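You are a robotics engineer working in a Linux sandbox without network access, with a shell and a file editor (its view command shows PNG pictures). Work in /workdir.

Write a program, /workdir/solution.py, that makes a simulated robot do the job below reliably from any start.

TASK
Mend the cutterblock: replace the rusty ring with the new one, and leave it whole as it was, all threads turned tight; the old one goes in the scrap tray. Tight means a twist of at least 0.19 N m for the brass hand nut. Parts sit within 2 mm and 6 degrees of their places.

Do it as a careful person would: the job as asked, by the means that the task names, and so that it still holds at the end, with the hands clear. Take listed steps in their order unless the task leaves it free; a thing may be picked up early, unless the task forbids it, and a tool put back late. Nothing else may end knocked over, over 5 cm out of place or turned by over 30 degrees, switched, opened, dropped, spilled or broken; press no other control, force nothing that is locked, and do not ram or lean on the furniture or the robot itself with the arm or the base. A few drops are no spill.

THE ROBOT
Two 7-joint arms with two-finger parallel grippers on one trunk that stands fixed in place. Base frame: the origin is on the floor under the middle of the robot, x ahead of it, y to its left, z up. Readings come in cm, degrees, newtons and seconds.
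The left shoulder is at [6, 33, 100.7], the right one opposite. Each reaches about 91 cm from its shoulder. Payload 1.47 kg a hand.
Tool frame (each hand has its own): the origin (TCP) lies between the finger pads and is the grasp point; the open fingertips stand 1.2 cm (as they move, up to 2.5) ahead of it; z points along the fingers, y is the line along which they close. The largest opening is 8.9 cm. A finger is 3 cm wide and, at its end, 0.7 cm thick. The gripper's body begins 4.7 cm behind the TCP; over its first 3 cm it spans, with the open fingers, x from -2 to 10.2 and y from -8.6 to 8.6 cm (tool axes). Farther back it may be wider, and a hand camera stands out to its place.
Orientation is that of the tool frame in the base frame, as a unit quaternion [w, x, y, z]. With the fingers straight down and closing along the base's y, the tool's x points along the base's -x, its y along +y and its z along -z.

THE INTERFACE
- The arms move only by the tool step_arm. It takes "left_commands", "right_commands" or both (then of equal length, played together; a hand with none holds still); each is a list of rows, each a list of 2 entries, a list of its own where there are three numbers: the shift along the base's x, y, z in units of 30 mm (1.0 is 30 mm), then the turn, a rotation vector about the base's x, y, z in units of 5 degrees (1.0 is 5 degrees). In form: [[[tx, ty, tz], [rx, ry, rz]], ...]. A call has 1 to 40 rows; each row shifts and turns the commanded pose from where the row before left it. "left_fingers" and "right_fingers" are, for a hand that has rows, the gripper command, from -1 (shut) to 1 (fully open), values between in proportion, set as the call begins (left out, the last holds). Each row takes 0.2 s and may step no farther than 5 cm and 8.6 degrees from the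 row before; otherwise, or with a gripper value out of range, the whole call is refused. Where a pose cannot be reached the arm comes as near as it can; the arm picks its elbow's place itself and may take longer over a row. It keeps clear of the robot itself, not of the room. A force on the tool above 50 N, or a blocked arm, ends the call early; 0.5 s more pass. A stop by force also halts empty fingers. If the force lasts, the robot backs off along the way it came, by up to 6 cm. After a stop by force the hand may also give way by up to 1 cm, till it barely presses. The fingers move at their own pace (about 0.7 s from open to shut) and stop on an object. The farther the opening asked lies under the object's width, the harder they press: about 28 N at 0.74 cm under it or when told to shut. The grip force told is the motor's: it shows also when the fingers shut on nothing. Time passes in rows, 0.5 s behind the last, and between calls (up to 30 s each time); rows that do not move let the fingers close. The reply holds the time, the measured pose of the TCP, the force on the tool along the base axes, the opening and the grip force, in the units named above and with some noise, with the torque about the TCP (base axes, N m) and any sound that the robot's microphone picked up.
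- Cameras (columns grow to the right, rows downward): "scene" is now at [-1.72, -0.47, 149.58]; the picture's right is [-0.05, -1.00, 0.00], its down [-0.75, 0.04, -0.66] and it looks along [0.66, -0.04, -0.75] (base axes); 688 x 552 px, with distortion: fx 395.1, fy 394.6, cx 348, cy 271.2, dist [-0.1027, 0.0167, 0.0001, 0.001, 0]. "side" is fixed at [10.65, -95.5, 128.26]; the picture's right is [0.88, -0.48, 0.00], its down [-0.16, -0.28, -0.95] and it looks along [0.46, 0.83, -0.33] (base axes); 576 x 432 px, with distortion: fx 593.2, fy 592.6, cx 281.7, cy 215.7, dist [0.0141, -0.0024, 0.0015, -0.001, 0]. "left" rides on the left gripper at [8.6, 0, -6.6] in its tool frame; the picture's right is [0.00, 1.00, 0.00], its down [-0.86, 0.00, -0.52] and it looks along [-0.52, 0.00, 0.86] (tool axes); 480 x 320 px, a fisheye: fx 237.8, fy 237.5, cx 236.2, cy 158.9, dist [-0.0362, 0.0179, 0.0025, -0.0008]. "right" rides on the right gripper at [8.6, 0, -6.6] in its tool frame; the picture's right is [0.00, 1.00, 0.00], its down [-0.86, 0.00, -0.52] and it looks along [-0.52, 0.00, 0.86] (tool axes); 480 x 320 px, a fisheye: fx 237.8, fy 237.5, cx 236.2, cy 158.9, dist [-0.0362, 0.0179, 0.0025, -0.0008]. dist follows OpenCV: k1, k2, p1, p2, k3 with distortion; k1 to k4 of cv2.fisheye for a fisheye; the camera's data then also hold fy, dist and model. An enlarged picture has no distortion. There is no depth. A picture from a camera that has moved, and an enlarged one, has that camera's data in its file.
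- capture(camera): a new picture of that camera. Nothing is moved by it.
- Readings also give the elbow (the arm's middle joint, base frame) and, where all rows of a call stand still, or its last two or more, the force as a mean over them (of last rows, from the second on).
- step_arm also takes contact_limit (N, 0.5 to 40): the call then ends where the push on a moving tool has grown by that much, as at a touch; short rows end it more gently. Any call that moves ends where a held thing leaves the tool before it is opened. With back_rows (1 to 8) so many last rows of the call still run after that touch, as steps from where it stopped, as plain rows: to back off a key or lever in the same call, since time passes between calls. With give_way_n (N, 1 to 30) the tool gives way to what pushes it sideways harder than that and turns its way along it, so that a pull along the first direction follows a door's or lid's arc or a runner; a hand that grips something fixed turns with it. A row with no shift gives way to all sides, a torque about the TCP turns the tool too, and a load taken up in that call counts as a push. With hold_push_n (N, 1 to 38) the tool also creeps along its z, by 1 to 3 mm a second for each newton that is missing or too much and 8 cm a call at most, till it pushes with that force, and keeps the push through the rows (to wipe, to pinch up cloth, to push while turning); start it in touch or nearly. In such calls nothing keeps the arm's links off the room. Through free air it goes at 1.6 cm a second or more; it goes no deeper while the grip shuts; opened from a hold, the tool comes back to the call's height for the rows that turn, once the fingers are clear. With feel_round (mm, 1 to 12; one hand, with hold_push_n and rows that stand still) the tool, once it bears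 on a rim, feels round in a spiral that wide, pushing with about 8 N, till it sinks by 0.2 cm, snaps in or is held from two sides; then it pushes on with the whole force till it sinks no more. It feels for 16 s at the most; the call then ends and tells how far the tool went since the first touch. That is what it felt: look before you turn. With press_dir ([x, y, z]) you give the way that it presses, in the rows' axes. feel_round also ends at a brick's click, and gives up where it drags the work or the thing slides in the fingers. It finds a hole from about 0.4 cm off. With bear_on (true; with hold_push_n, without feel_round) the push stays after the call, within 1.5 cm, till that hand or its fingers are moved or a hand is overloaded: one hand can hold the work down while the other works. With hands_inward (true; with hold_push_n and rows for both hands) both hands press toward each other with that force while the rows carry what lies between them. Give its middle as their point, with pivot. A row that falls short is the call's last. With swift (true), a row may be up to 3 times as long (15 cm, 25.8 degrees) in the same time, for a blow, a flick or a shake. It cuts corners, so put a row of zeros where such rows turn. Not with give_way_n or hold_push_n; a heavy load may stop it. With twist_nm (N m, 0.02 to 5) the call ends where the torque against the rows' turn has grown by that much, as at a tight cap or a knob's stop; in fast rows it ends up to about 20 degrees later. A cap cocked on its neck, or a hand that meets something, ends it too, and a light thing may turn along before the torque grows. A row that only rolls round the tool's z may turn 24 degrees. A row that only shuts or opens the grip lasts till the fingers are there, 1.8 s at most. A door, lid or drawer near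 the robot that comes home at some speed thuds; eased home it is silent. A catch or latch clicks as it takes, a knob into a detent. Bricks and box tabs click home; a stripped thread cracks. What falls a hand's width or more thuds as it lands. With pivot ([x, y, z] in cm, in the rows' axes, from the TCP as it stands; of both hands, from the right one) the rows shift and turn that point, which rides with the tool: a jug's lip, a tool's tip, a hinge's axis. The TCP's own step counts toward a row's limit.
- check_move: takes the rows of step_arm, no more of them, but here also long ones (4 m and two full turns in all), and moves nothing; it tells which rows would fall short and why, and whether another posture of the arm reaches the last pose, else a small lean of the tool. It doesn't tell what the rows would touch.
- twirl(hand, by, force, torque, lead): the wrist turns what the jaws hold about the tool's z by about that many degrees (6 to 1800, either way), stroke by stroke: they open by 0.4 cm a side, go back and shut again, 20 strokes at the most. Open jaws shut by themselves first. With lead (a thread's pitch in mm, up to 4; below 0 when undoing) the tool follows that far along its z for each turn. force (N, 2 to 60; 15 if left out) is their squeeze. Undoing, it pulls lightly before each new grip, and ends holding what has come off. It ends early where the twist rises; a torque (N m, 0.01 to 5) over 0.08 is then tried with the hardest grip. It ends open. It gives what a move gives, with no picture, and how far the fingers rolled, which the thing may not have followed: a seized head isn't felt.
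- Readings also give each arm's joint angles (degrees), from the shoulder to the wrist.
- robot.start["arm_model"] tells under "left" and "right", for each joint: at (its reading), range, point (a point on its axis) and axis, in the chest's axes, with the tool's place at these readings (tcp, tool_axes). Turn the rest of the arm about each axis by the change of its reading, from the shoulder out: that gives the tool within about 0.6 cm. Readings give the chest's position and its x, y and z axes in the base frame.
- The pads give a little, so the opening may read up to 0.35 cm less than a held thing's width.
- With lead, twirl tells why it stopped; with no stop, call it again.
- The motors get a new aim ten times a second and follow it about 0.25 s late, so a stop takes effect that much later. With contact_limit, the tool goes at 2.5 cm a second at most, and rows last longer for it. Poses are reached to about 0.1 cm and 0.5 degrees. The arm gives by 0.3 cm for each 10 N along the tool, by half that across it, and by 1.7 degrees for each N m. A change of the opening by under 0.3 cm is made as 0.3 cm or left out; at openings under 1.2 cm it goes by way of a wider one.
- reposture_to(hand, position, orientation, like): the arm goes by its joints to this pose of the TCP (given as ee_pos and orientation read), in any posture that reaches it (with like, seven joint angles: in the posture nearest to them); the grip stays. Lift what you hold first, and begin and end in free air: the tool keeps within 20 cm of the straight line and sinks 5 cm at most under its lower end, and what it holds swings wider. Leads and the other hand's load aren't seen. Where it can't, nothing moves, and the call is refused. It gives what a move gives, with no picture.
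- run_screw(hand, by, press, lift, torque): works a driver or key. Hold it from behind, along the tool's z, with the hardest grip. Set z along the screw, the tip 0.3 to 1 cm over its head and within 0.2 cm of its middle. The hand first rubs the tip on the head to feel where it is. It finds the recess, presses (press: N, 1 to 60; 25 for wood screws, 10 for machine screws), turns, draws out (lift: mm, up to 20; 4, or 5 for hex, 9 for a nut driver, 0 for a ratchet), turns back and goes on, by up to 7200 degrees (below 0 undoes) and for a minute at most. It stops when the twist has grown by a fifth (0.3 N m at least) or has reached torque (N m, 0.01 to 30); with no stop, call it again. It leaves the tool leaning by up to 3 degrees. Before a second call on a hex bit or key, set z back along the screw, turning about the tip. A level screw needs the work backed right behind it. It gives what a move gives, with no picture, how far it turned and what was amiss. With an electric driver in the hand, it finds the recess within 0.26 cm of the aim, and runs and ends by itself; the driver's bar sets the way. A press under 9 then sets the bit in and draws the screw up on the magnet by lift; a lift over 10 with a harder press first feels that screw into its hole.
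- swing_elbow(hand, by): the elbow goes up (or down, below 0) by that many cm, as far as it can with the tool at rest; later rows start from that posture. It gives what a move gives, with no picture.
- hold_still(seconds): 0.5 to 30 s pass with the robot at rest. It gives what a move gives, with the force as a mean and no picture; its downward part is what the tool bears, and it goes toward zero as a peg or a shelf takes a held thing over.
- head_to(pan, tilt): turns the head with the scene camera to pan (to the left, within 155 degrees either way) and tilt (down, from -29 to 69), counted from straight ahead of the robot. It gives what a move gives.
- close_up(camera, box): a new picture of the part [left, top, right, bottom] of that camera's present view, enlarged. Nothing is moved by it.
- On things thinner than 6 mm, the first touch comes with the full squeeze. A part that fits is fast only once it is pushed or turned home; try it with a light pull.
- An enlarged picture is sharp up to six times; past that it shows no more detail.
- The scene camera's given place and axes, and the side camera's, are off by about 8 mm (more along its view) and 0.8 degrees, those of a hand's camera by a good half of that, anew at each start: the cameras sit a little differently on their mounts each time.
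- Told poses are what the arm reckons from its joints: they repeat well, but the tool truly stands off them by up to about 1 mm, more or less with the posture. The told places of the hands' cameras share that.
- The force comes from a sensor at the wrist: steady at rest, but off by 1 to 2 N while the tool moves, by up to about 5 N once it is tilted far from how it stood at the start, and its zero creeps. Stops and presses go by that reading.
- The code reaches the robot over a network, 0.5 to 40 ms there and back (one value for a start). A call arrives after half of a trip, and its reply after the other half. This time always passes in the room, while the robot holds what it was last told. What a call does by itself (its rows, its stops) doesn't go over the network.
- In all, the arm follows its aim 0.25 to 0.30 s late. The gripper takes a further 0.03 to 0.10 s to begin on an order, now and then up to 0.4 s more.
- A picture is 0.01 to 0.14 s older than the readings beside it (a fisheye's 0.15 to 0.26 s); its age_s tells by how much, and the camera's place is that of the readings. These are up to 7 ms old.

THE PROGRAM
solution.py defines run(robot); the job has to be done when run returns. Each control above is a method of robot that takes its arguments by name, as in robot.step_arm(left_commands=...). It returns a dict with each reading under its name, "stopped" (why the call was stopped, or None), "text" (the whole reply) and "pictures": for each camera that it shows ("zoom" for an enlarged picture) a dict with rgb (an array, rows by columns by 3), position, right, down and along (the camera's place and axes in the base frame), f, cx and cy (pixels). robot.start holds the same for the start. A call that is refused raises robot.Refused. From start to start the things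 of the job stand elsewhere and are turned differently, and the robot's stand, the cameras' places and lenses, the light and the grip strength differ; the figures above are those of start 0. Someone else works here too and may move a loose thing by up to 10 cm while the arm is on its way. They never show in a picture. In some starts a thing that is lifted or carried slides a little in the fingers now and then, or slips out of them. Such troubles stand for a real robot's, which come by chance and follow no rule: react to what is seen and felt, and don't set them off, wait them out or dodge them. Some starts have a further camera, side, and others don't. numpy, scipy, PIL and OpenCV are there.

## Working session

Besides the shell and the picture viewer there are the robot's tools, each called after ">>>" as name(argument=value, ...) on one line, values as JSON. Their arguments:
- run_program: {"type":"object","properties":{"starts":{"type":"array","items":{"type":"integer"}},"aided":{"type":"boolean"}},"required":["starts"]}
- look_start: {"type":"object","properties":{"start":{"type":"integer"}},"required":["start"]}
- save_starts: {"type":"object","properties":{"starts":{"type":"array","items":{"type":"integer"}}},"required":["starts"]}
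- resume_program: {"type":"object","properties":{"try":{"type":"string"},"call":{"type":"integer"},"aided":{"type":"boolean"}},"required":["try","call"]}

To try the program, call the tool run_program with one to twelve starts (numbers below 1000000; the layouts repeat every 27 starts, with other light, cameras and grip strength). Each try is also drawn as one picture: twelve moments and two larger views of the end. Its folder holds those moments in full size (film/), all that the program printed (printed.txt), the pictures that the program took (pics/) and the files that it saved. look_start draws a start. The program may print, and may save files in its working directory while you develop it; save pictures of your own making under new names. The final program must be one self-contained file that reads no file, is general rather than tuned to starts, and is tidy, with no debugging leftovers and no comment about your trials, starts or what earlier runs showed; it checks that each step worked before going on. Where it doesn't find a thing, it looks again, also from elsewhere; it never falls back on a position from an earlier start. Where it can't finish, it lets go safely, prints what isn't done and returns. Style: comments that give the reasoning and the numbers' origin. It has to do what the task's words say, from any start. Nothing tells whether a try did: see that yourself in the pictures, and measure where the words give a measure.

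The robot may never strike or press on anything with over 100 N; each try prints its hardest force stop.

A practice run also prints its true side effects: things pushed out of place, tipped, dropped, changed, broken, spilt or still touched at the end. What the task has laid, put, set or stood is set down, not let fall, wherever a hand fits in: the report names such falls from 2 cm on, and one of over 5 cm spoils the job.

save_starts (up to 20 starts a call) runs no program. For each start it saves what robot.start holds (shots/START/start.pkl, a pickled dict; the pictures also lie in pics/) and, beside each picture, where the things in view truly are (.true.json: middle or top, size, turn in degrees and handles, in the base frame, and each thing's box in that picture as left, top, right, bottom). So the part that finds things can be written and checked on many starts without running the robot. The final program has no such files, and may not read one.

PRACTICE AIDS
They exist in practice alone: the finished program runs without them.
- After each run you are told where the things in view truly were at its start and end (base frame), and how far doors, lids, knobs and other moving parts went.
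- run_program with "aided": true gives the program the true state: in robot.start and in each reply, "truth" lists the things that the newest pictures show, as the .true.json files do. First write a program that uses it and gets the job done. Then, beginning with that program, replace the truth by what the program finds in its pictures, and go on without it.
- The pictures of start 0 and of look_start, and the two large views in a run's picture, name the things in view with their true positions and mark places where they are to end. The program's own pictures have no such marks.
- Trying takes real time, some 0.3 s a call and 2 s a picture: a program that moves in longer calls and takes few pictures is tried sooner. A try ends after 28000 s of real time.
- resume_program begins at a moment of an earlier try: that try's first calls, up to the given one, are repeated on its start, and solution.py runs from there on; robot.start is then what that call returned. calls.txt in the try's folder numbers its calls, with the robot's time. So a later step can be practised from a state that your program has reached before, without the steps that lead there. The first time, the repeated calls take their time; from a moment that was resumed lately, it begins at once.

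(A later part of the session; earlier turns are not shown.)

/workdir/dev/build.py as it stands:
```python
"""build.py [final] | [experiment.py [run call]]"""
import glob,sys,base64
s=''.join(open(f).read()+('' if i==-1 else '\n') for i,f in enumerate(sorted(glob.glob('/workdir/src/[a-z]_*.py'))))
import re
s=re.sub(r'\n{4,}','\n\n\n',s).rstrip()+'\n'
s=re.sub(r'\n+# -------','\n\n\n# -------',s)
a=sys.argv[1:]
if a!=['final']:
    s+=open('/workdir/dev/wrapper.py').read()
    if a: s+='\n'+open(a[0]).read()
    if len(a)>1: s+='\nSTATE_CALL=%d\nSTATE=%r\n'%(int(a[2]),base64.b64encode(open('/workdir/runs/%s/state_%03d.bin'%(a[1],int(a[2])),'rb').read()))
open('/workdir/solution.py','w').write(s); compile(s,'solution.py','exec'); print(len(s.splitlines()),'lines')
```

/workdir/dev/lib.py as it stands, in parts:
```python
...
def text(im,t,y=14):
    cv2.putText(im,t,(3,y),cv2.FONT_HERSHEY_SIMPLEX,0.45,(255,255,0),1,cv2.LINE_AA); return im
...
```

```bash
cd /workdir && python3 dev/build.py final && cmp solution.py dev/final_c.py && md5sum solution.py && grep -n "def slide_down" -A26 solution.py && tail -12 solution.py
```

```text
1951 lines
bcefe67c9f6500345bd844fa2e0d3c4b  solution.py
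1824:    def slide_down(self, tool):
1825-        """Lowers the held part along the spindle from that pose, till it bears on the base or its dogs.
1826-
1827-        The bore has only 0.3 mm of play below the spindle's shoulder, and a hard
1828-        touch there would tip the part in the jaws. So the shoulder is passed
1829-        slowly, and where the part rests on it, the hand feels round for the fit.
1830-        """
1831-        seat = self.seat(self.held)
1832-        shoulder = self.bench.z + SPINDLE_SHOULDER + self.held.shape.below
1833-        over_part = (tool.p - (tool @ self.grip).p)[2]
1834-        stages = [(shoulder + 0.25, 0.3, 5), (shoulder - 0.4, 0.08, 4)] + [(seat - 1.0, 0.2, 7)] * 2
1835-        for height, step, limit in stages:
1836-            end = Pose(at_height(tool.p, height + over_part), tool.R)
1837-            if self.gap_to_seat() < height - seat or not self.feel(end, step=step, limit=limit):
1838-                continue
1839-            gap = self.gap_to_seat()
1840-            if gap < ON_THE_DOGS:
1841-                return
1842-            # If that was a mere graze, the part sinks on under a light push: by 0.2 to 0.3 cm in two rows.
1843-            self.arm.play([self.arm.pose] * 2, hold_push_n=3)
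1844-            if self.gap_to_seat() > gap - 0.1:
1845-                self.arm.play([self.arm.pose] * 2, hold_push_n=3, feel_round=3)
1846-            self.check_hold()
1847-            tool = self.arm.pose
1848-
1849-    def turn_held(self, degrees, **options):
1850-        """Turns the held part about its axis, slowly enough for a slot to catch; False if it was stopped."""
            self.set_down()
        self.travel(self.rest_pose(), FULLY_OPEN)


def run(robot):
    job = Job(robot)
    for stage in (job.do, partial(job.persist, job.clear_away), partial(job.persist, job.let_go)):
        try:
            stage()
        except Exception as problem:    # whatever ends a stage, the hand still has to let go safely
            print("Stopped:", problem)
    print("Not done: " + "; ".join(job.to_do) if job.to_do else "The cutterblock is mended.")
```

>>> run_program(starts=[1060,1061,1062,1063,1064,1065,1066,1067,1068,1069,1070,1071])

```text
start 1060: the program ran to its end; ended at 553 s after 347 calls; force stops 0; side effects: none; picture: runs/063_start1060/film.png
truly, at the start (base frame, cm): ring middle [69.5, 22.0, 77.1], turned -70.0 degrees; ring middle [69.5, 22.0, 78.5], turned -50.0 degrees; ring middle [69.5, 22.0, 79.9], turned -30.0 degrees; ring middle [69.5, 22.0, 81.3], turned -10.0 degrees; ring middle [61.0, 5.2, 74.9], turned -21.0 degrees; ring middle [69.5, 22.0, 84.1], turned 30.0 degrees; top collar middle [69.5, 22.0, 85.2], turned 50.0 degrees; guide bearing middle [69.5, 22.0, 86.5], turned -90.0 degrees; brass hand nut middle [69.5, 22.0, 88.1], turned -90.0 degrees; rusty ring middle [69.5, 22.0, 82.7], turned 10.0 degrees; scrap tray top [65.2, -8.7, 74.4], turned -112.0 degrees
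truly, at the end (base frame, cm): ring middle [69.5, 22.0, 77.1], turned -70.0 degrees; ring middle [69.5, 22.0, 78.5], turned -50.0 degrees; ring middle [69.5, 22.0, 79.9], turned -30.0 degrees; ring middle [69.5, 22.0, 81.3], turned -10.0 degrees; ring middle [69.5, 22.0, 82.7], turned 10.0 degrees; ring middle [69.5, 22.0, 84.1], turned 29.0 degrees; top collar middle [69.5, 22.0, 85.2], turned 49.0 degrees; guide bearing middle [69.5, 22.0, 86.5], turned -90.0 degrees; brass hand nut middle [69.5, 22.0, 88.2], turned 74.0 degrees; rusty ring middle [65.5, -8.8, 75.3], turned -15.0 degrees; scrap tray top [65.2, -8.7, 74.4], turned -112.0 degrees; setting stand middle [69.5, 22.0, 81.2], turned -90.0 degrees; grooved post middle [58.5, -50.5, 82.3], turned -90.0 degrees; grooved post middle [58.5, -55.5, 82.3], turned 0.0 degrees; grooved post middle [58.5, -60.5, 82.3], turned 90.0 degrees
The cutterblock is mended.

start 1061: the program ran to its end; ended at 575 s after 352 calls; force stops 0; side effects: none; picture: runs/063_start1061/film.png
truly, at the start (base frame, cm): ring middle [69.5, 17.0, 77.1], turned -70.0 degrees; ring middle [69.5, 17.0, 78.5], turned -50.0 degrees; ring middle [69.5, 17.0, 79.9], turned -30.0 degrees; ring middle [69.5, 17.0, 81.3], turned -10.0 degrees; ring middle [55.6, 7.3, 74.9], turned 27.0 degrees; ring middle [69.5, 17.0, 84.1], turned 30.0 degrees; top collar middle [69.5, 17.0, 85.2], turned 50.0 degrees; guide bearing middle [69.5, 17.0, 86.5], turned -90.0 degrees; brass hand nut middle [69.5, 17.0, 88.1], turned -90.0 degrees; rusty ring middle [69.5, 17.0, 82.7], turned 10.0 degrees; scrap tray top [70.4, -5.0, 74.4], turned -166.0 degrees
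truly, at the end (base frame, cm): ring middle [69.5, 17.0, 77.1], turned -70.0 degrees; ring middle [69.5, 17.0, 78.5], turned -50.0 degrees; ring middle [69.5, 17.0, 79.9], turned -30.0 degrees; ring middle [69.5, 17.0, 81.3], turned -10.0 degrees; ring middle [69.5, 17.0, 82.7], turned 10.0 degrees; ring middle [69.5, 17.0, 84.1], turned 30.0 degrees; top collar middle [69.5, 17.0, 85.2], turned 49.0 degrees; guide bearing middle [69.5, 17.0, 86.5], turned -91.0 degrees; brass hand nut middle [69.5, 17.0, 88.2], turned 140.0 degrees; rusty ring middle [70.4, -4.6, 75.3], turned -70.0 degrees; scrap tray top [70.4, -5.0, 74.4], turned -166.0 degrees; setting stand middle [69.5, 17.0, 81.2], turned -90.0 degrees; grooved post middle [58.5, -55.5, 82.3], turned -90.0 degrees; grooved post middle [58.5, -60.5, 82.3], turned 0.0 degrees
The cutterblock is mended.

start 1062: the program ran to its end; ended at 568 s after 349 calls; force stops 0; side effects: none; picture: runs/063_start1062/film.png
truly, at the start (base frame, cm): ring middle [69.5, 7.0, 77.1], turned -70.0 degrees; ring middle [69.5, 7.0, 78.5], turned -50.0 degrees; ring middle [69.5, 7.0, 79.9], turned -30.0 degrees; ring middle [69.5, 7.0, 81.3], turned -10.0 degrees; ring middle [62.9, -7.0, 74.9], turned 66.0 degrees; ring middle [69.5, 7.0, 84.1], turned 30.0 degrees; top collar middle [69.5, 7.0, 85.2], turned 50.0 degrees; guide bearing middle [69.5, 7.0, 86.5], turned -90.0 degrees; brass hand nut middle [69.5, 7.0, 88.1], turned -90.0 degrees; rusty ring middle [69.5, 7.0, 82.7], turned 10.0 degrees; scrap tray top [69.8, -22.8, 74.4], turned -65.0 degrees; scrap tray middle [69.8, -22.8, 75.2], turned -65.0 degrees
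truly, at the end (base frame, cm): ring middle [69.5, 7.0, 77.1], turned -69.0 degrees; ring middle [69.5, 7.0, 78.5], turned -49.0 degrees; ring middle [69.5, 7.0, 79.9], turned -28.0 degrees; ring middle [69.5, 7.0, 81.3], turned -8.0 degrees; ring middle [69.5, 7.0, 82.7], turned 11.0 degrees; ring middle [69.5, 7.0, 84.1], turned 31.0 degrees; top collar middle [69.5, 7.0, 85.2], turned 50.0 degrees; guide bearing middle [69.5, 7.0, 86.5], turned -90.0 degrees; brass hand nut middle [69.5, 7.0, 88.2], turned 127.0 degrees; rusty ring middle [69.8, -22.5, 75.3], turned -21.0 degrees; scrap tray top [69.8, -22.8, 74.4], turned -65.0 degrees
The cutterblock is mended.

start 1063: the program ran to its end; ended at 617 s after 370 calls; force stops 0; side effects: none; picture: runs/063_start1063/film.png
truly, at the start (base frame, cm): ring middle [69.5, 22.0, 77.1], turned -70.0 degrees; ring middle [69.5, 22.0, 78.5], turned -50.0 degrees; ring middle [69.5, 22.0, 79.9], turned -30.0 degrees; ring middle [69.5, 22.0, 81.3], turned -10.0 degrees; ring middle [82.1, 8.6, 74.9], turned -108.0 degrees; ring middle [69.5, 22.0, 84.1], turned 30.0 degrees; top collar middle [69.5, 22.0, 85.2], turned 50.0 degrees; guide bearing middle [69.5, 22.0, 86.5], turned -90.0 degrees; brass hand nut middle [69.5, 22.0, 88.1], turned -90.0 degrees; rusty ring middle [69.5, 22.0, 82.7], turned 10.0 degrees; scrap tray top [66.3, 2.9, 74.4], turned -99.0 degrees; scrap tray middle [66.3, 2.9, 75.2], turned -99.0 degrees
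truly, at the end (base frame, cm): ring middle [69.5, 22.0, 77.1], turned -71.0 degrees; ring middle [69.5, 22.0, 78.5], turned -51.0 degrees; ring middle [69.5, 22.0, 79.9], turned -30.0 degrees; ring middle [69.5, 22.0, 81.3], turned -10.0 degrees; ring middle [69.5, 22.0, 82.7], turned -171.0 degrees; ring middle [69.5, 22.0, 84.1], turned 28.0 degrees; top collar middle [69.5, 22.0, 85.2], turned 48.0 degrees; guide bearing middle [69.5, 22.0, 86.5], turned -90.0 degrees; brass hand nut middle [69.5, 22.0, 88.2], turned 157.0 degrees; rusty ring middle [66.3, 3.0, 75.3], turned -67.0 degrees; scrap tray top [66.3, 2.9, 74.4], turned -99.0 degrees; setting stand middle [69.5, 22.0, 81.2], turned -90.0 degrees; grooved post middle [58.5, -50.5, 82.3], turned -90.0 degrees; grooved post middle [58.5, -55.5, 82.3], turned 0.0 degrees; grooved post middle [58.5, -60.5, 82.3], turned 90.0 degrees
The cutterblock is mended.

start 1064: the program ran to its end; ended at 653 s after 375 calls; force stops 0; side effects: none; picture: runs/063_start1064/film.png
truly, at the start (base frame, cm): ring middle [69.5, 12.0, 77.1], turned -70.0 degrees; ring middle [69.5, 12.0, 78.5], turned -50.0 degrees; ring middle [69.5, 12.0, 79.9], turned -30.0 degrees; ring middle [69.5, 12.0, 81.3], turned -10.0 degrees; ring middle [69.0, 0.0, 74.9], turned 84.0 degrees; ring middle [69.5, 12.0, 84.1], turned 30.0 degrees; top collar middle [69.5, 12.0, 85.2], turned 50.0 degrees; guide bearing middle [69.5, 12.0, 86.5], turned -90.0 degrees; brass hand nut middle [69.5, 12.0, 88.1], turned -90.0 degrees; rusty ring middle [69.5, 12.0, 82.7], turned 10.0 degrees; scrap tray top [69.7, -18.2, 74.4], turned -82.0 degrees; scrap tray middle [69.7, -18.2, 75.2], turned -82.0 degrees
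truly, at the end (base frame, cm): ring middle [69.5, 12.0, 77.1], turned -71.0 degrees; ring middle [69.5, 12.0, 78.5], turned -51.0 degrees; ring middle [69.5, 12.0, 79.9], turned -32.0 degrees; ring middle [69.5, 12.0, 81.3], turned -12.0 degrees; ring middle [69.5, 12.0, 82.7], turned 9.0 degrees; ring middle [69.5, 12.0, 84.1], turned 30.0 degrees; top collar middle [69.5, 12.0, 85.2], turned -129.0 degrees; guide bearing middle [69.5, 12.0, 86.5], turned -90.0 degrees; brass hand nut middle [69.5, 12.0, 88.2], turned -29.0 degrees; rusty ring middle [69.6, -18.2, 75.3], turned -13.0 degrees; scrap tray top [69.7, -18.2, 74.4], turned -82.0 degrees; grooved post middle [58.5, -60.5, 82.3], turned -90.0 degrees; setting stand middle [69.5, 12.0, 81.2], turned -90.0 degrees
Trying again: the collar slipped out of the fingers
Trying again: the collar doesn't bear on its seat
The cutterblock is mended.

start 1065: the program ran to its end; ended at 550 s after 344 calls; force stops 0; side effects: none; picture: runs/063_start1065/film.png
truly, at the start (base frame, cm): ring middle [69.5, 27.0, 77.1], turned -70.0 degrees; ring middle [69.5, 27.0, 78.5], turned -50.0 degrees; ring middle [69.5, 27.0, 79.9], turned -30.0 degrees; ring middle [69.5, 27.0, 81.3], turned -10.0 degrees; ring middle [55.5, 21.5, 74.9], turned -46.0 degrees; ring middle [69.5, 27.0, 84.1], turned 30.0 degrees; top collar middle [69.5, 27.0, 85.2], turned 50.0 degrees; guide bearing middle [69.5, 27.0, 86.5], turned -90.0 degrees; brass hand nut middle [69.5, 27.0, 88.1], turned -90.0 degrees; rusty ring middle [69.5, 27.0, 82.7], turned 10.0 degrees; scrap tray top [64.9, -2.0, 74.4], turned -69.0 degrees; scrap tray middle [64.9, -2.0, 75.2], turned -69.0 degrees
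truly, at the end (base frame, cm): ring middle [69.5, 27.0, 77.1], turned -70.0 degrees; ring middle [69.5, 27.0, 78.5], turned -50.0 degrees; ring middle [69.5, 27.0, 79.9], turned -30.0 degrees; ring middle [69.5, 27.0, 81.3], turned -10.0 degrees; ring middle [69.5, 27.0, 82.7], turned -170.0 degrees; ring middle [69.5, 27.0, 84.1], turned 29.0 degrees; top collar middle [69.5, 27.0, 85.2], turned 48.0 degrees; guide bearing middle [69.5, 27.0, 86.5], turned -91.0 degrees; brass hand nut middle [69.5, 27.0, 88.2], turned 134.0 degrees; rusty ring middle [64.8, -2.0, 75.3], turned -25.0 degrees; scrap tray top [64.9, -2.0, 74.4], turned -69.0 degrees; setting stand middle [69.5, 27.0, 81.2], turned -90.0 degrees; grooved post middle [58.5, -45.5, 82.3], turned -90.0 degrees; grooved post middle [58.5, -50.5, 82.3], turned 0.0 degrees; grooved post middle [58.5, -55.5, 82.3], turned 90.0 degrees; grooved post middle [58.5, -60.5, 82.3], turned -180.0 degrees
The cutterblock is mended.

start 1066: the program ran to its end; ended at 556 s after 346 calls; force stops 0; side effects: none; picture: runs/063_start1066/film.png
truly, at the start (base frame, cm): ring middle [69.5, 17.0, 77.1], turned -70.0 degrees; ring middle [69.5, 17.0, 78.5], turned -50.0 degrees; ring middle [69.5, 17.0, 79.9], turned -30.0 degrees; ring middle [69.5, 17.0, 81.3], turned -10.0 degrees; ring middle [54.5, 5.0, 74.9], turned -166.0 degrees; ring middle [69.5, 17.0, 84.1], turned 30.0 degrees; top collar middle [69.5, 17.0, 85.2], turned 50.0 degrees; guide bearing middle [69.5, 17.0, 86.5], turned -90.0 degrees; brass hand nut middle [69.5, 17.0, 88.1], turned -90.0 degrees; rusty ring middle [69.5, 17.0, 82.7], turned 10.0 degrees; scrap tray top [62.4, -7.6, 74.4], turned -95.0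 degrees; scrap tray middle [62.4, -7.6, 75.2], turned -95.0 degrees
truly, at the end (base frame, cm): ring middle [69.5, 17.0, 77.1], turned -70.0 degrees; ring middle [69.5, 17.0, 78.5], turned -50.0 degrees; ring middle [69.5, 17.0, 79.9], turned -30.0 degrees; ring middle [69.5, 17.0, 81.3], turned -10.0 degrees; ring middle [69.5, 17.0, 82.7], turned 10.0 degrees; ring middle [69.5, 17.0, 84.1], turned 30.0 degrees; top collar middle [69.5, 17.0, 85.2], turned 50.0 degrees; guide bearing middle [69.5, 17.0, 86.5], turned -90.0 degrees; brass hand nut middle [69.5, 17.0, 88.2], turned 131.0 degrees; rusty ring middle [62.5, -7.4, 75.3], turned -15.0 degrees; scrap tray top [62.4, -7.6, 74.4], turned -95.0 degrees; setting stand middle [69.5, 17.0, 81.2], turned -90.0 degrees; grooved post middle [58.5, -55.5, 82.3], turned -90.0 degrees; grooved post middle [58.5, -60.5, 82.3], turned 0.0 degrees
The cutterblock is mended.

start 1067: the program ran to its end; ended at 565 s after 345 calls; force stops 0; side effects: none; picture: runs/063_start1067/film.png
truly, at the start (base frame, cm): ring middle [74.5, 22.0, 77.1], turned -70.0 degrees; ring middle [74.5, 22.0, 78.5], turned -50.0 degrees; ring middle [74.5, 22.0, 79.9], turned -30.0 degrees; ring middle [74.5, 22.0, 81.3], turned -10.0 degrees; ring middle [68.6, 7.6, 74.9], turned 164.0 degrees; ring middle [74.5, 22.0, 84.1], turned 30.0 degrees; top collar middle [74.5, 22.0, 85.2], turned 50.0 degrees; guide bearing middle [74.5, 22.0, 86.5], turned -90.0 degrees; brass hand nut middle [74.5, 22.0, 88.1], turned -90.0 degrees; rusty ring middle [74.5, 22.0, 82.7], turned 10.0 degrees; scrap tray top [74.9, -6.3, 74.4], turned -73.0 degrees
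truly, at the end (base frame, cm): ring middle [74.5, 22.0, 77.1], turned -70.0 degrees; ring middle [74.5, 22.0, 78.5], turned -50.0 degrees; ring middle [74.5, 22.0, 79.9], turned -30.0 degrees; ring middle [74.5, 22.0, 81.3], turned -10.0 degrees; ring middle [74.5, 22.0, 82.7], turned -170.0 degrees; ring middle [74.5, 22.0, 84.1], turned 30.0 degrees; top collar middle [74.5, 22.0, 85.2], turned 49.0 degrees; guide bearing middle [74.5, 22.0, 86.5], turned -90.0 degrees; brass hand nut middle [74.5, 22.0, 88.2], turned 59.0 degrees; rusty ring middle [74.7, -6.3, 75.3], turned -10.0 degrees; scrap tray top [74.9, -6.3, 74.4], turned -73.0 degrees; setting stand middle [74.5, 22.0, 81.2], turned -90.0 degrees; grooved post middle [63.5, -50.5, 82.3], turned -90.0 degrees
The cutterblock is mended.

start 1068: the program ran to its end; ended at 615 s after 366 calls; force stops 0; side effects: none; picture: runs/063_start1068/film.png
truly, at the start (base frame, cm): ring middle [69.5, 17.0, 77.1], turned -70.0 degrees; ring middle [69.5, 17.0, 78.5], turned -50.0 degrees; ring middle [69.5, 17.0, 79.9], turned -30.0 degrees; ring middle [69.5, 17.0, 81.3], turned -10.0 degrees; ring middle [58.8, 2.9, 74.9], turned -135.0 degrees; ring middle [69.5, 17.0, 84.1], turned 30.0 degrees; top collar middle [69.5, 17.0, 85.2], turned 50.0 degrees; guide bearing middle [69.5, 17.0, 86.5], turned -90.0 degrees; brass hand nut middle [69.5, 17.0, 88.1], turned -90.0 degrees; rusty ring middle [69.5, 17.0, 82.7], turned 10.0 degrees; scrap tray top [59.6, -14.9, 74.4], turned -107.0 degrees; scrap tray middle [59.6, -14.9, 75.2], turned -107.0 degrees
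truly, at the end (base frame, cm): ring middle [69.5, 17.0, 77.1], turned -70.0 degrees; ring middle [69.5, 17.0, 78.5], turned -51.0 degrees; ring middle [69.5, 17.0, 79.9], turned -32.0 degrees; ring middle [69.5, 17.0, 81.3], turned -11.0 degrees; ring middle [69.5, 17.0, 82.7], turned 9.0 degrees; ring middle [69.5, 17.0, 84.1], turned 30.0 degrees; top collar middle [69.5, 17.0, 85.2], turned 51.0 degrees; guide bearing middle [69.5, 17.0, 86.5], turned -90.0 degrees; brass hand nut middle [69.5, 17.0, 88.2], turned 46.0 degrees; rusty ring middle [59.6, -14.6, 75.3], turned -22.0 degrees; scrap tray top [59.6, -14.9, 74.4], turned -107.0 degrees; setting stand middle [69.5, 17.0, 81.2], turned -90.0 degrees; grooved post middle [58.5, -55.5, 82.3], turned -90.0 degrees; grooved post middle [58.5, -60.5, 82.3], turned 0.0 degrees
Trying again: the new ring slipped out of the fingers
The cutterblock is mended.

start 1069: the program ran to its end; ended at 600 s after 367 calls; force stops 0; side effects: none; picture: runs/063_start1069/film.png
truly, at the start (base frame, cm): ring middle [69.5, 7.0, 77.1], turned -70.0 degrees; ring middle [69.5, 7.0, 78.5], turned -50.0 degrees; ring middle [69.5, 7.0, 79.9], turned -30.0 degrees; ring middle [69.5, 7.0, 81.3], turned -10.0 degrees; ring middle [75.8, -6.1, 74.9], turned 172.0 degrees; ring middle [69.5, 7.0, 84.1], turned 30.0 degrees; top collar middle [69.5, 7.0, 85.2], turned 50.0 degrees; guide bearing middle [69.5, 7.0, 86.5], turned -90.0 degrees; brass hand nut middle [69.5, 7.0, 88.1], turned -90.0 degrees; rusty ring middle [69.5, 7.0, 82.7], turned 10.0 degrees; scrap tray top [60.5, -12.7, 74.4], turned -165.0 degrees; scrap tray middle [60.5, -12.7, 75.2], turned -165.0 degrees; setting stand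 middle [69.5, 7.0, 81.2], turned -90.0 degrees
truly, at the end (base frame, cm): ring middle [69.5, 7.0, 77.1], turned -71.0 degrees; ring middle [69.5, 7.0, 78.5], turned -51.0 degrees; ring middle [69.5, 7.0, 79.9], turned -32.0 degrees; ring middle [69.5, 7.0, 81.3], turned -12.0 degrees; ring middle [69.5, 7.0, 82.7], turned -171.0 degrees; ring middle [69.5, 7.0, 84.1], turned 30.0 degrees; top collar middle [69.5, 7.0, 85.2], turned 50.0 degrees; guide bearing middle [69.5, 7.0, 86.5], turned -90.0 degrees; brass hand nut middle [69.5, 7.0, 88.2], turned 36.0 degrees; rusty ring middle [60.5, -12.5, 75.3], turned -49.0 degrees; scrap tray top [60.5, -12.7, 74.4], turned -165.0 degrees
The cutterblock is mended.

start 1070: the program ran to its end; ended at 580 s after 369 calls; force stops 0; side effects: none; picture: runs/063_start1070/film.png
truly, at the start (base frame, cm): ring middle [74.5, 22.0, 77.1], turned -70.0 degrees; ring middle [74.5, 22.0, 78.5], turned -50.0 degrees; ring middle [74.5, 22.0, 79.9], turned -30.0 degrees; ring middle [74.5, 22.0, 81.3], turned -10.0 degrees; ring middle [61.6, 11.4, 74.9], turned 136.0 degrees; ring middle [74.5, 22.0, 84.1], turned 30.0 degrees; top collar middle [74.5, 22.0, 85.2], turned 50.0 degrees; guide bearing middle [74.5, 22.0, 86.5], turned -90.0 degrees; brass hand nut middle [74.5, 22.0, 88.1], turned -90.0 degrees; rusty ring middle [74.5, 22.0, 82.7], turned 10.0 degrees; scrap tray top [73.2, -3.0, 74.4], turned -78.0 degrees; setting stand middle [74.5, 22.0, 81.2], turned -90.0 degrees
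truly, at the end (base frame, cm): ring middle [74.5, 22.0, 77.1], turned -70.0 degrees; ring middle [74.5, 22.0, 78.5], turned -50.0 degrees; ring middle [74.5, 22.0, 79.9], turned -30.0 degrees; ring middle [74.5, 22.0, 81.3], turned -10.0 degrees; ring middle [74.5, 22.0, 82.7], turned -170.0 degrees; ring middle [74.5, 22.0, 84.1], turned 30.0 degrees; top collar middle [74.5, 22.0, 85.2], turned 50.0 degrees; guide bearing middle [74.5, 22.0, 86.5], turned -90.0 degrees; brass hand nut middle [74.5, 22.0, 88.2], turned 6.0 degrees; rusty ring middle [73.3, -2.7, 75.3], turned -8.0 degrees; scrap tray top [73.2, -3.0, 74.4], turned -78.0 degrees; setting stand middle [74.5, 22.0, 81.2], turned -90.0 degrees; grooved post middle [63.5, -50.5, 82.3], turned -90.0 degrees
Trying again: the nut slipped out of the fingers
The cutterblock is mended.

start 1071: the program ran to its end; ended at 576 s after 349 calls; force stops 0; side effects: none; picture: runs/063_start1071/film.png
truly, at the start (base frame, cm): ring middle [69.5, 27.0, 77.1], turned -70.0 degrees; ring middle [69.5, 27.0, 78.5], turned -50.0 degrees; ring middle [69.5, 27.0, 79.9], turned -30.0 degrees; ring middle [69.5, 27.0, 81.3], turned -10.0 degrees; ring middle [67.1, 13.4, 74.9], turned -141.0 degrees; ring middle [69.5, 27.0, 84.1], turned 30.0 degrees; top collar middle [69.5, 27.0, 85.2], turned 50.0 degrees; guide bearing middle [69.5, 27.0, 86.5], turned -90.0 degrees; brass hand nut middle [69.5, 27.0, 88.1], turned -90.0 degrees; rusty ring middle [69.5, 27.0, 82.7], turned 10.0 degrees; scrap tray top [58.4, -0.1, 74.4], turned -107.0 degrees
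truly, at the end (base frame, cm): ring middle [69.5, 27.0, 77.1], turned -71.0 degrees; ring middle [69.5, 27.0, 78.5], turned -51.0 degrees; ring middle [69.5, 27.0, 79.9], turned -32.0 degrees; ring middle [69.5, 27.0, 81.3], turned -13.0 degrees; ring middle [69.5, 27.0, 82.7], turned -172.0 degrees; ring middle [69.5, 27.0, 84.1], turned 29.0 degrees; top collar middle [69.5, 27.0, 85.2], turned 49.0 degrees; guide bearing middle [69.5, 27.0, 86.5], turned -88.0 degrees; brass hand nut middle [69.5, 27.0, 88.2], turned 54.0 degrees; rusty ring middle [58.5, 0.1, 75.3], turned -27.0 degrees; scrap tray top [58.4, -0.1, 74.4], turned -107.0 degrees; setting stand middle [69.5, 27.0, 81.2], turned -90.0 degrees; grooved post middle [58.5, -45.5, 82.3], turned -90.0 degrees; grooved post middle [58.5, -50.5, 82.3], turned 0.0 degrees; grooved post middle [58.5, -55.5, 82.3], turned 90.0 degrees; grooved post middle [58.5, -60.5, 82.3], turned -180.0 degrees
The cutterblock is mended.
```

```bash
cd /workdir && md5sum solution.py dev/final_c.py && wc -l solution.py && ls && ls -d */ | head -50
```

```text
bcefe67c9f6500345bd844fa2e0d3c4b  solution.py
bcefe67c9f6500345bd844fa2e0d3c4b  dev/final_c.py
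1951 solution.py
__pycache__
all_truth.txt
dev
pics
runs
shots
solution.py
src
start0
__pycache__/
dev/
pics/
runs/
shots/
src/
start0/
```

```bash
cd /workdir && ls runs | tail -30; ls runs/063* | head -40; ls dev
```

```text
052_start1057
052_start1058
052_start1059
053_start1051
054_start1051
055_start1051
056_start1051
057_start1051
058_start1051
059_start1051
060_start1054
061_start1058
062_start1032
062_start1042
062_start1046
062_start1051
062_start1054
062_start1058
063_start1060
063_start1061
063_start1062
063_start1063
063_start1064
063_start1065
063_start1066
063_start1067
063_start1068
063_start1069
063_start1070
063_start1071
runs/063_start1060:
calls.txt
film
film.png
pics
printed.txt
solution.py

runs/063_start1061:
calls.txt
film
film.png
pics
printed.txt
solution.py

runs/063_start1062:
calls.txt
film
film.png
pics
printed.txt
solution.py

runs/063_start1063:
calls.txt
film
film.png
pics
printed.txt
solution.py

runs/063_start1064:
calls.txt
film
film.png
pics
printed.txt
solution.py

base.py
bench_fit.py
breakaway.py
build.py
calib0.py
calib1.py
cols.py
dims.py
dims2.py
e_break.py
e_dogs.py
e_drop.py
e_drop2.py
e_fell.py
e_flip.py
e_ins.py
e_jam.py
e_moved.py
e_nut.py
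e_refetch.py
e_scrap.py
final_a.py
final_b.py
final_c.py
kin.py
layouts.py
lg.sh
lib.py
mont.py
mounts013.pkl
multi.py
peek.py
peek2.py
peek3.py
rect.py
slips.py
src_backup_026
src_backup_028
src_backup_038
src_backup_046
src_backup_052
state.py
stats.py
sub.py
verdict.py
views.py
wrapper.py
```

```bash
cd /workdir && cat > dev/sheet.py <<'EOF'
import sys, glob, os
from PIL import Image, ImageDraw
def sheet(prefix, out):
    runs = sorted(glob.glob(f'/workdir/runs/{prefix}_start*'))
    W,H = 300,240
    cols = 6
    rows = (len(runs)*3 + cols-1)//cols
    S = Image.new('RGB',(cols*W, rows*H),'white')
    k=0
    for r in runs:
        z = sorted(glob.glob(r+'/pics/*_zoom.png'))[-2:]
        f = sorted(glob.glob(r+'/film/*.png'))[-1:]
        for p in z+f:
            im = Image.open(p).convert('RGB'); im.thumbnail((W,H))
            d = ImageDraw.Draw(im); d.text((3,3), r[-4:], fill=(255,255,0))
            S.paste(im, ((k%cols)*W, (k//cols)*H)); k+=1
    S.save(out)
sheet(sys.argv[1], sys.argv[2])
EOF
python3 dev/sheet.py 063 /workdir/pics/sheet063.png; cat runs/063_start1064/printed.txt
```

```text
Trying again: the collar slipped out of the fingers
Trying again: the collar doesn't bear on its seat
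The cutterblock is mended.
```

View /workdir/pics/sheet063.png

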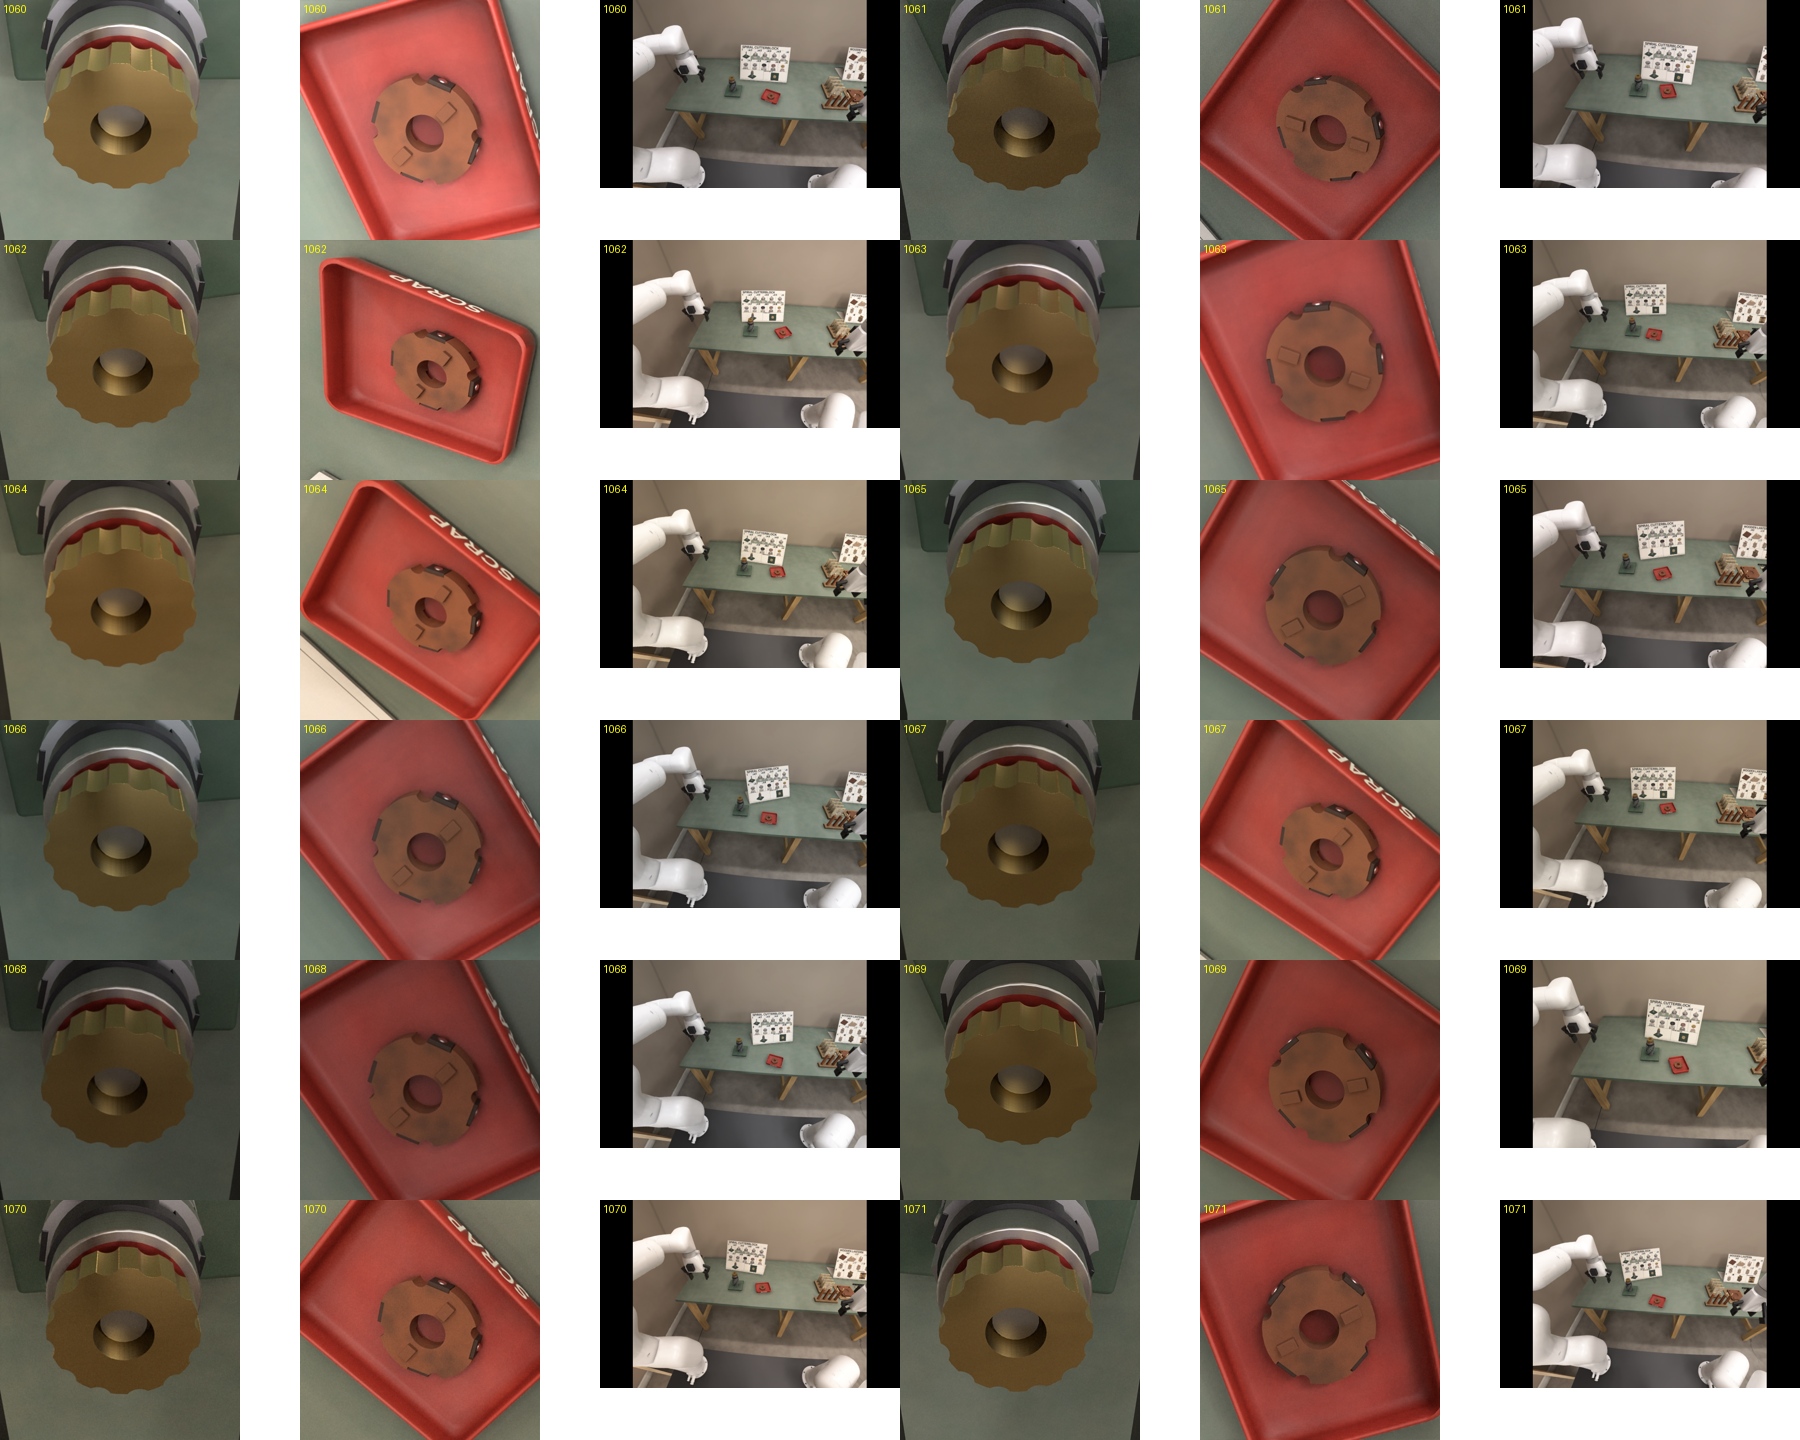

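```bash
cd /workdir && grep -n "bear on its seat" -B60 -A25 solution.py | sed -n 1,160p; wc -l runs/063_start1064/calls.txt
```

```text
1816-
1817-    def is_seated(self, part):
1818-        return (part.pose is not None and self.on_spindle(part.pose.p) and part.pose.tilt < 4
1819-                and abs(part.pose.p[2] - self.seat(part)) < SEATED)
1820-
1821-    def gap_to_seat(self):
1822-        return (self.arm.pose @ self.grip).p[2] - self.seat(self.held)
1823-
1824-    def slide_down(self, tool):
1825-        """Lowers the held part along the spindle from that pose, till it bears on the base or its dogs.
1826-
1827-        The bore has only 0.3 mm of play below the spindle's shoulder, and a hard
1828-        touch there would tip the part in the jaws. So the shoulder is passed
1829-        slowly, and where the part rests on it, the hand feels round for the fit.
1830-        """
1831-        seat = self.seat(self.held)
1832-        shoulder = self.bench.z + SPINDLE_SHOULDER + self.held.shape.below
1833-        over_part = (tool.p - (tool @ self.grip).p)[2]
1834-        stages = [(shoulder + 0.25, 0.3, 5), (shoulder - 0.4, 0.08, 4)] + [(seat - 1.0, 0.2, 7)] * 2
1835-        for height, step, limit in stages:
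1836-            end = Pose(at_height(tool.p, height + over_part), tool.R)
1837-            if self.gap_to_seat() < height - seat or not self.feel(end, step=step, limit=limit):
1838-                continue
1839-            gap = self.gap_to_seat()
1840-            if gap < ON_THE_DOGS:
1841-                return
1842-            # If that was a mere graze, the part sinks on under a light push: by 0.2 to 0.3 cm in two rows.
1843-            self.arm.play([self.arm.pose] * 2, hold_push_n=3)
1844-            if self.gap_to_seat() > gap - 0.1:
1845-                self.arm.play([self.arm.pose] * 2, hold_push_n=3, feel_round=3)
1846-            self.check_hold()
1847-            tool = self.arm.pose
1848-
1849-    def turn_held(self, degrees, **options):
1850-        """Turns the held part about its axis, slowly enough for a slot to catch; False if it was stopped."""
1851-        part = self.arm.pose @ self.grip
1852-        angles = np.linspace(0, degrees, int(abs(degrees) / 1.5) + 2)[1:]
1853-        free = self.arm.play([part.spun(angle) @ self.grip.inverse() for angle in angles], **options)
1854-        self.check_hold()
1855-        return free
1856-
1857-    def find_dogs(self):
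1858-        """Turns the held part, lightly pressed, till its slot has dropped over the dogs and they stop it."""
1859-        far, near = WINDINGS if self.arm.winding > 180 else WINDINGS[::-1]
1860-        for winding in (self.arm.winding + 7 * np.sign(near - far), far, near):
1861-            degrees = winding - self.arm.winding
1862-            if not self.turn_held(degrees, hold_push_n=5, twist_nm=0.15) and self.gap_to_seat() < SEATED:
1863-                # The whole stack has turned along as far as its dogs' play allows: that is undone.
1864-                self.turn_held(-np.sign(degrees) * DOG_PLAY * (self.seat(self.held) - self.bench.z - PLATE_TOP))
1865-                return
1866-
1867-    def put_on(self, part):
1868-        if not self.held and part.pose is None:
1869-            self.find(part)
1870-        if part.has_just_fallen() or not self.is_seated(part):
1871-            self.fetch(part)
1872-            self.slide_down(self.line_up(part))
1873-            if part.shape.period and SEATED < self.gap_to_seat() < ON_THE_DOGS:
1874-                self.find_dogs()
1875-            if not -ON_THE_DOGS < self.gap_to_seat() < SEATED:
1876:                raise Trouble("the " + part.name + " doesn't bear on its seat")
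1877-            self.release()
1878-            if not self.inspect(part):
1879-                part.pose = None
1880-            if not self.is_seated(part):
1881-                raise Trouble("the " + part.name + " doesn't sit on its seat")
1882-        self.bench.parts.remove(part)
1883-        self.bench.base = part
1884-
1885-    def start_thread(self, nut):
1886-        self.fetch(nut)
1887-        tool = self.line_up(nut)
1888-        if not self.feel(tool.raised(-2.0), limit=5):
1889-            raise Trouble("the nut doesn't meet the spindle")
1890-        self.arm.roll(WINDINGS[0] - self.arm.winding, hold_push_n=4)
1891-        self.check_hold()
1892-        pose = self.arm.pose @ self.grip
1893-        if not self.thread_holds():
1894-            raise Trouble("the nut didn't take the thread")
1895-        self.held, nut.pose = None, level(pose.p)
1896-
1897-    def tighten(self, nut):
1898-        if self.held or nut.pose is None or not self.on_spindle(nut.pose.p):
1899-            self.start_thread(nut)
1900-        for _ in range(14):
1901-            self.round_nut(nut, WINDINGS[1])
375 runs/063_start1064/calls.txt
```

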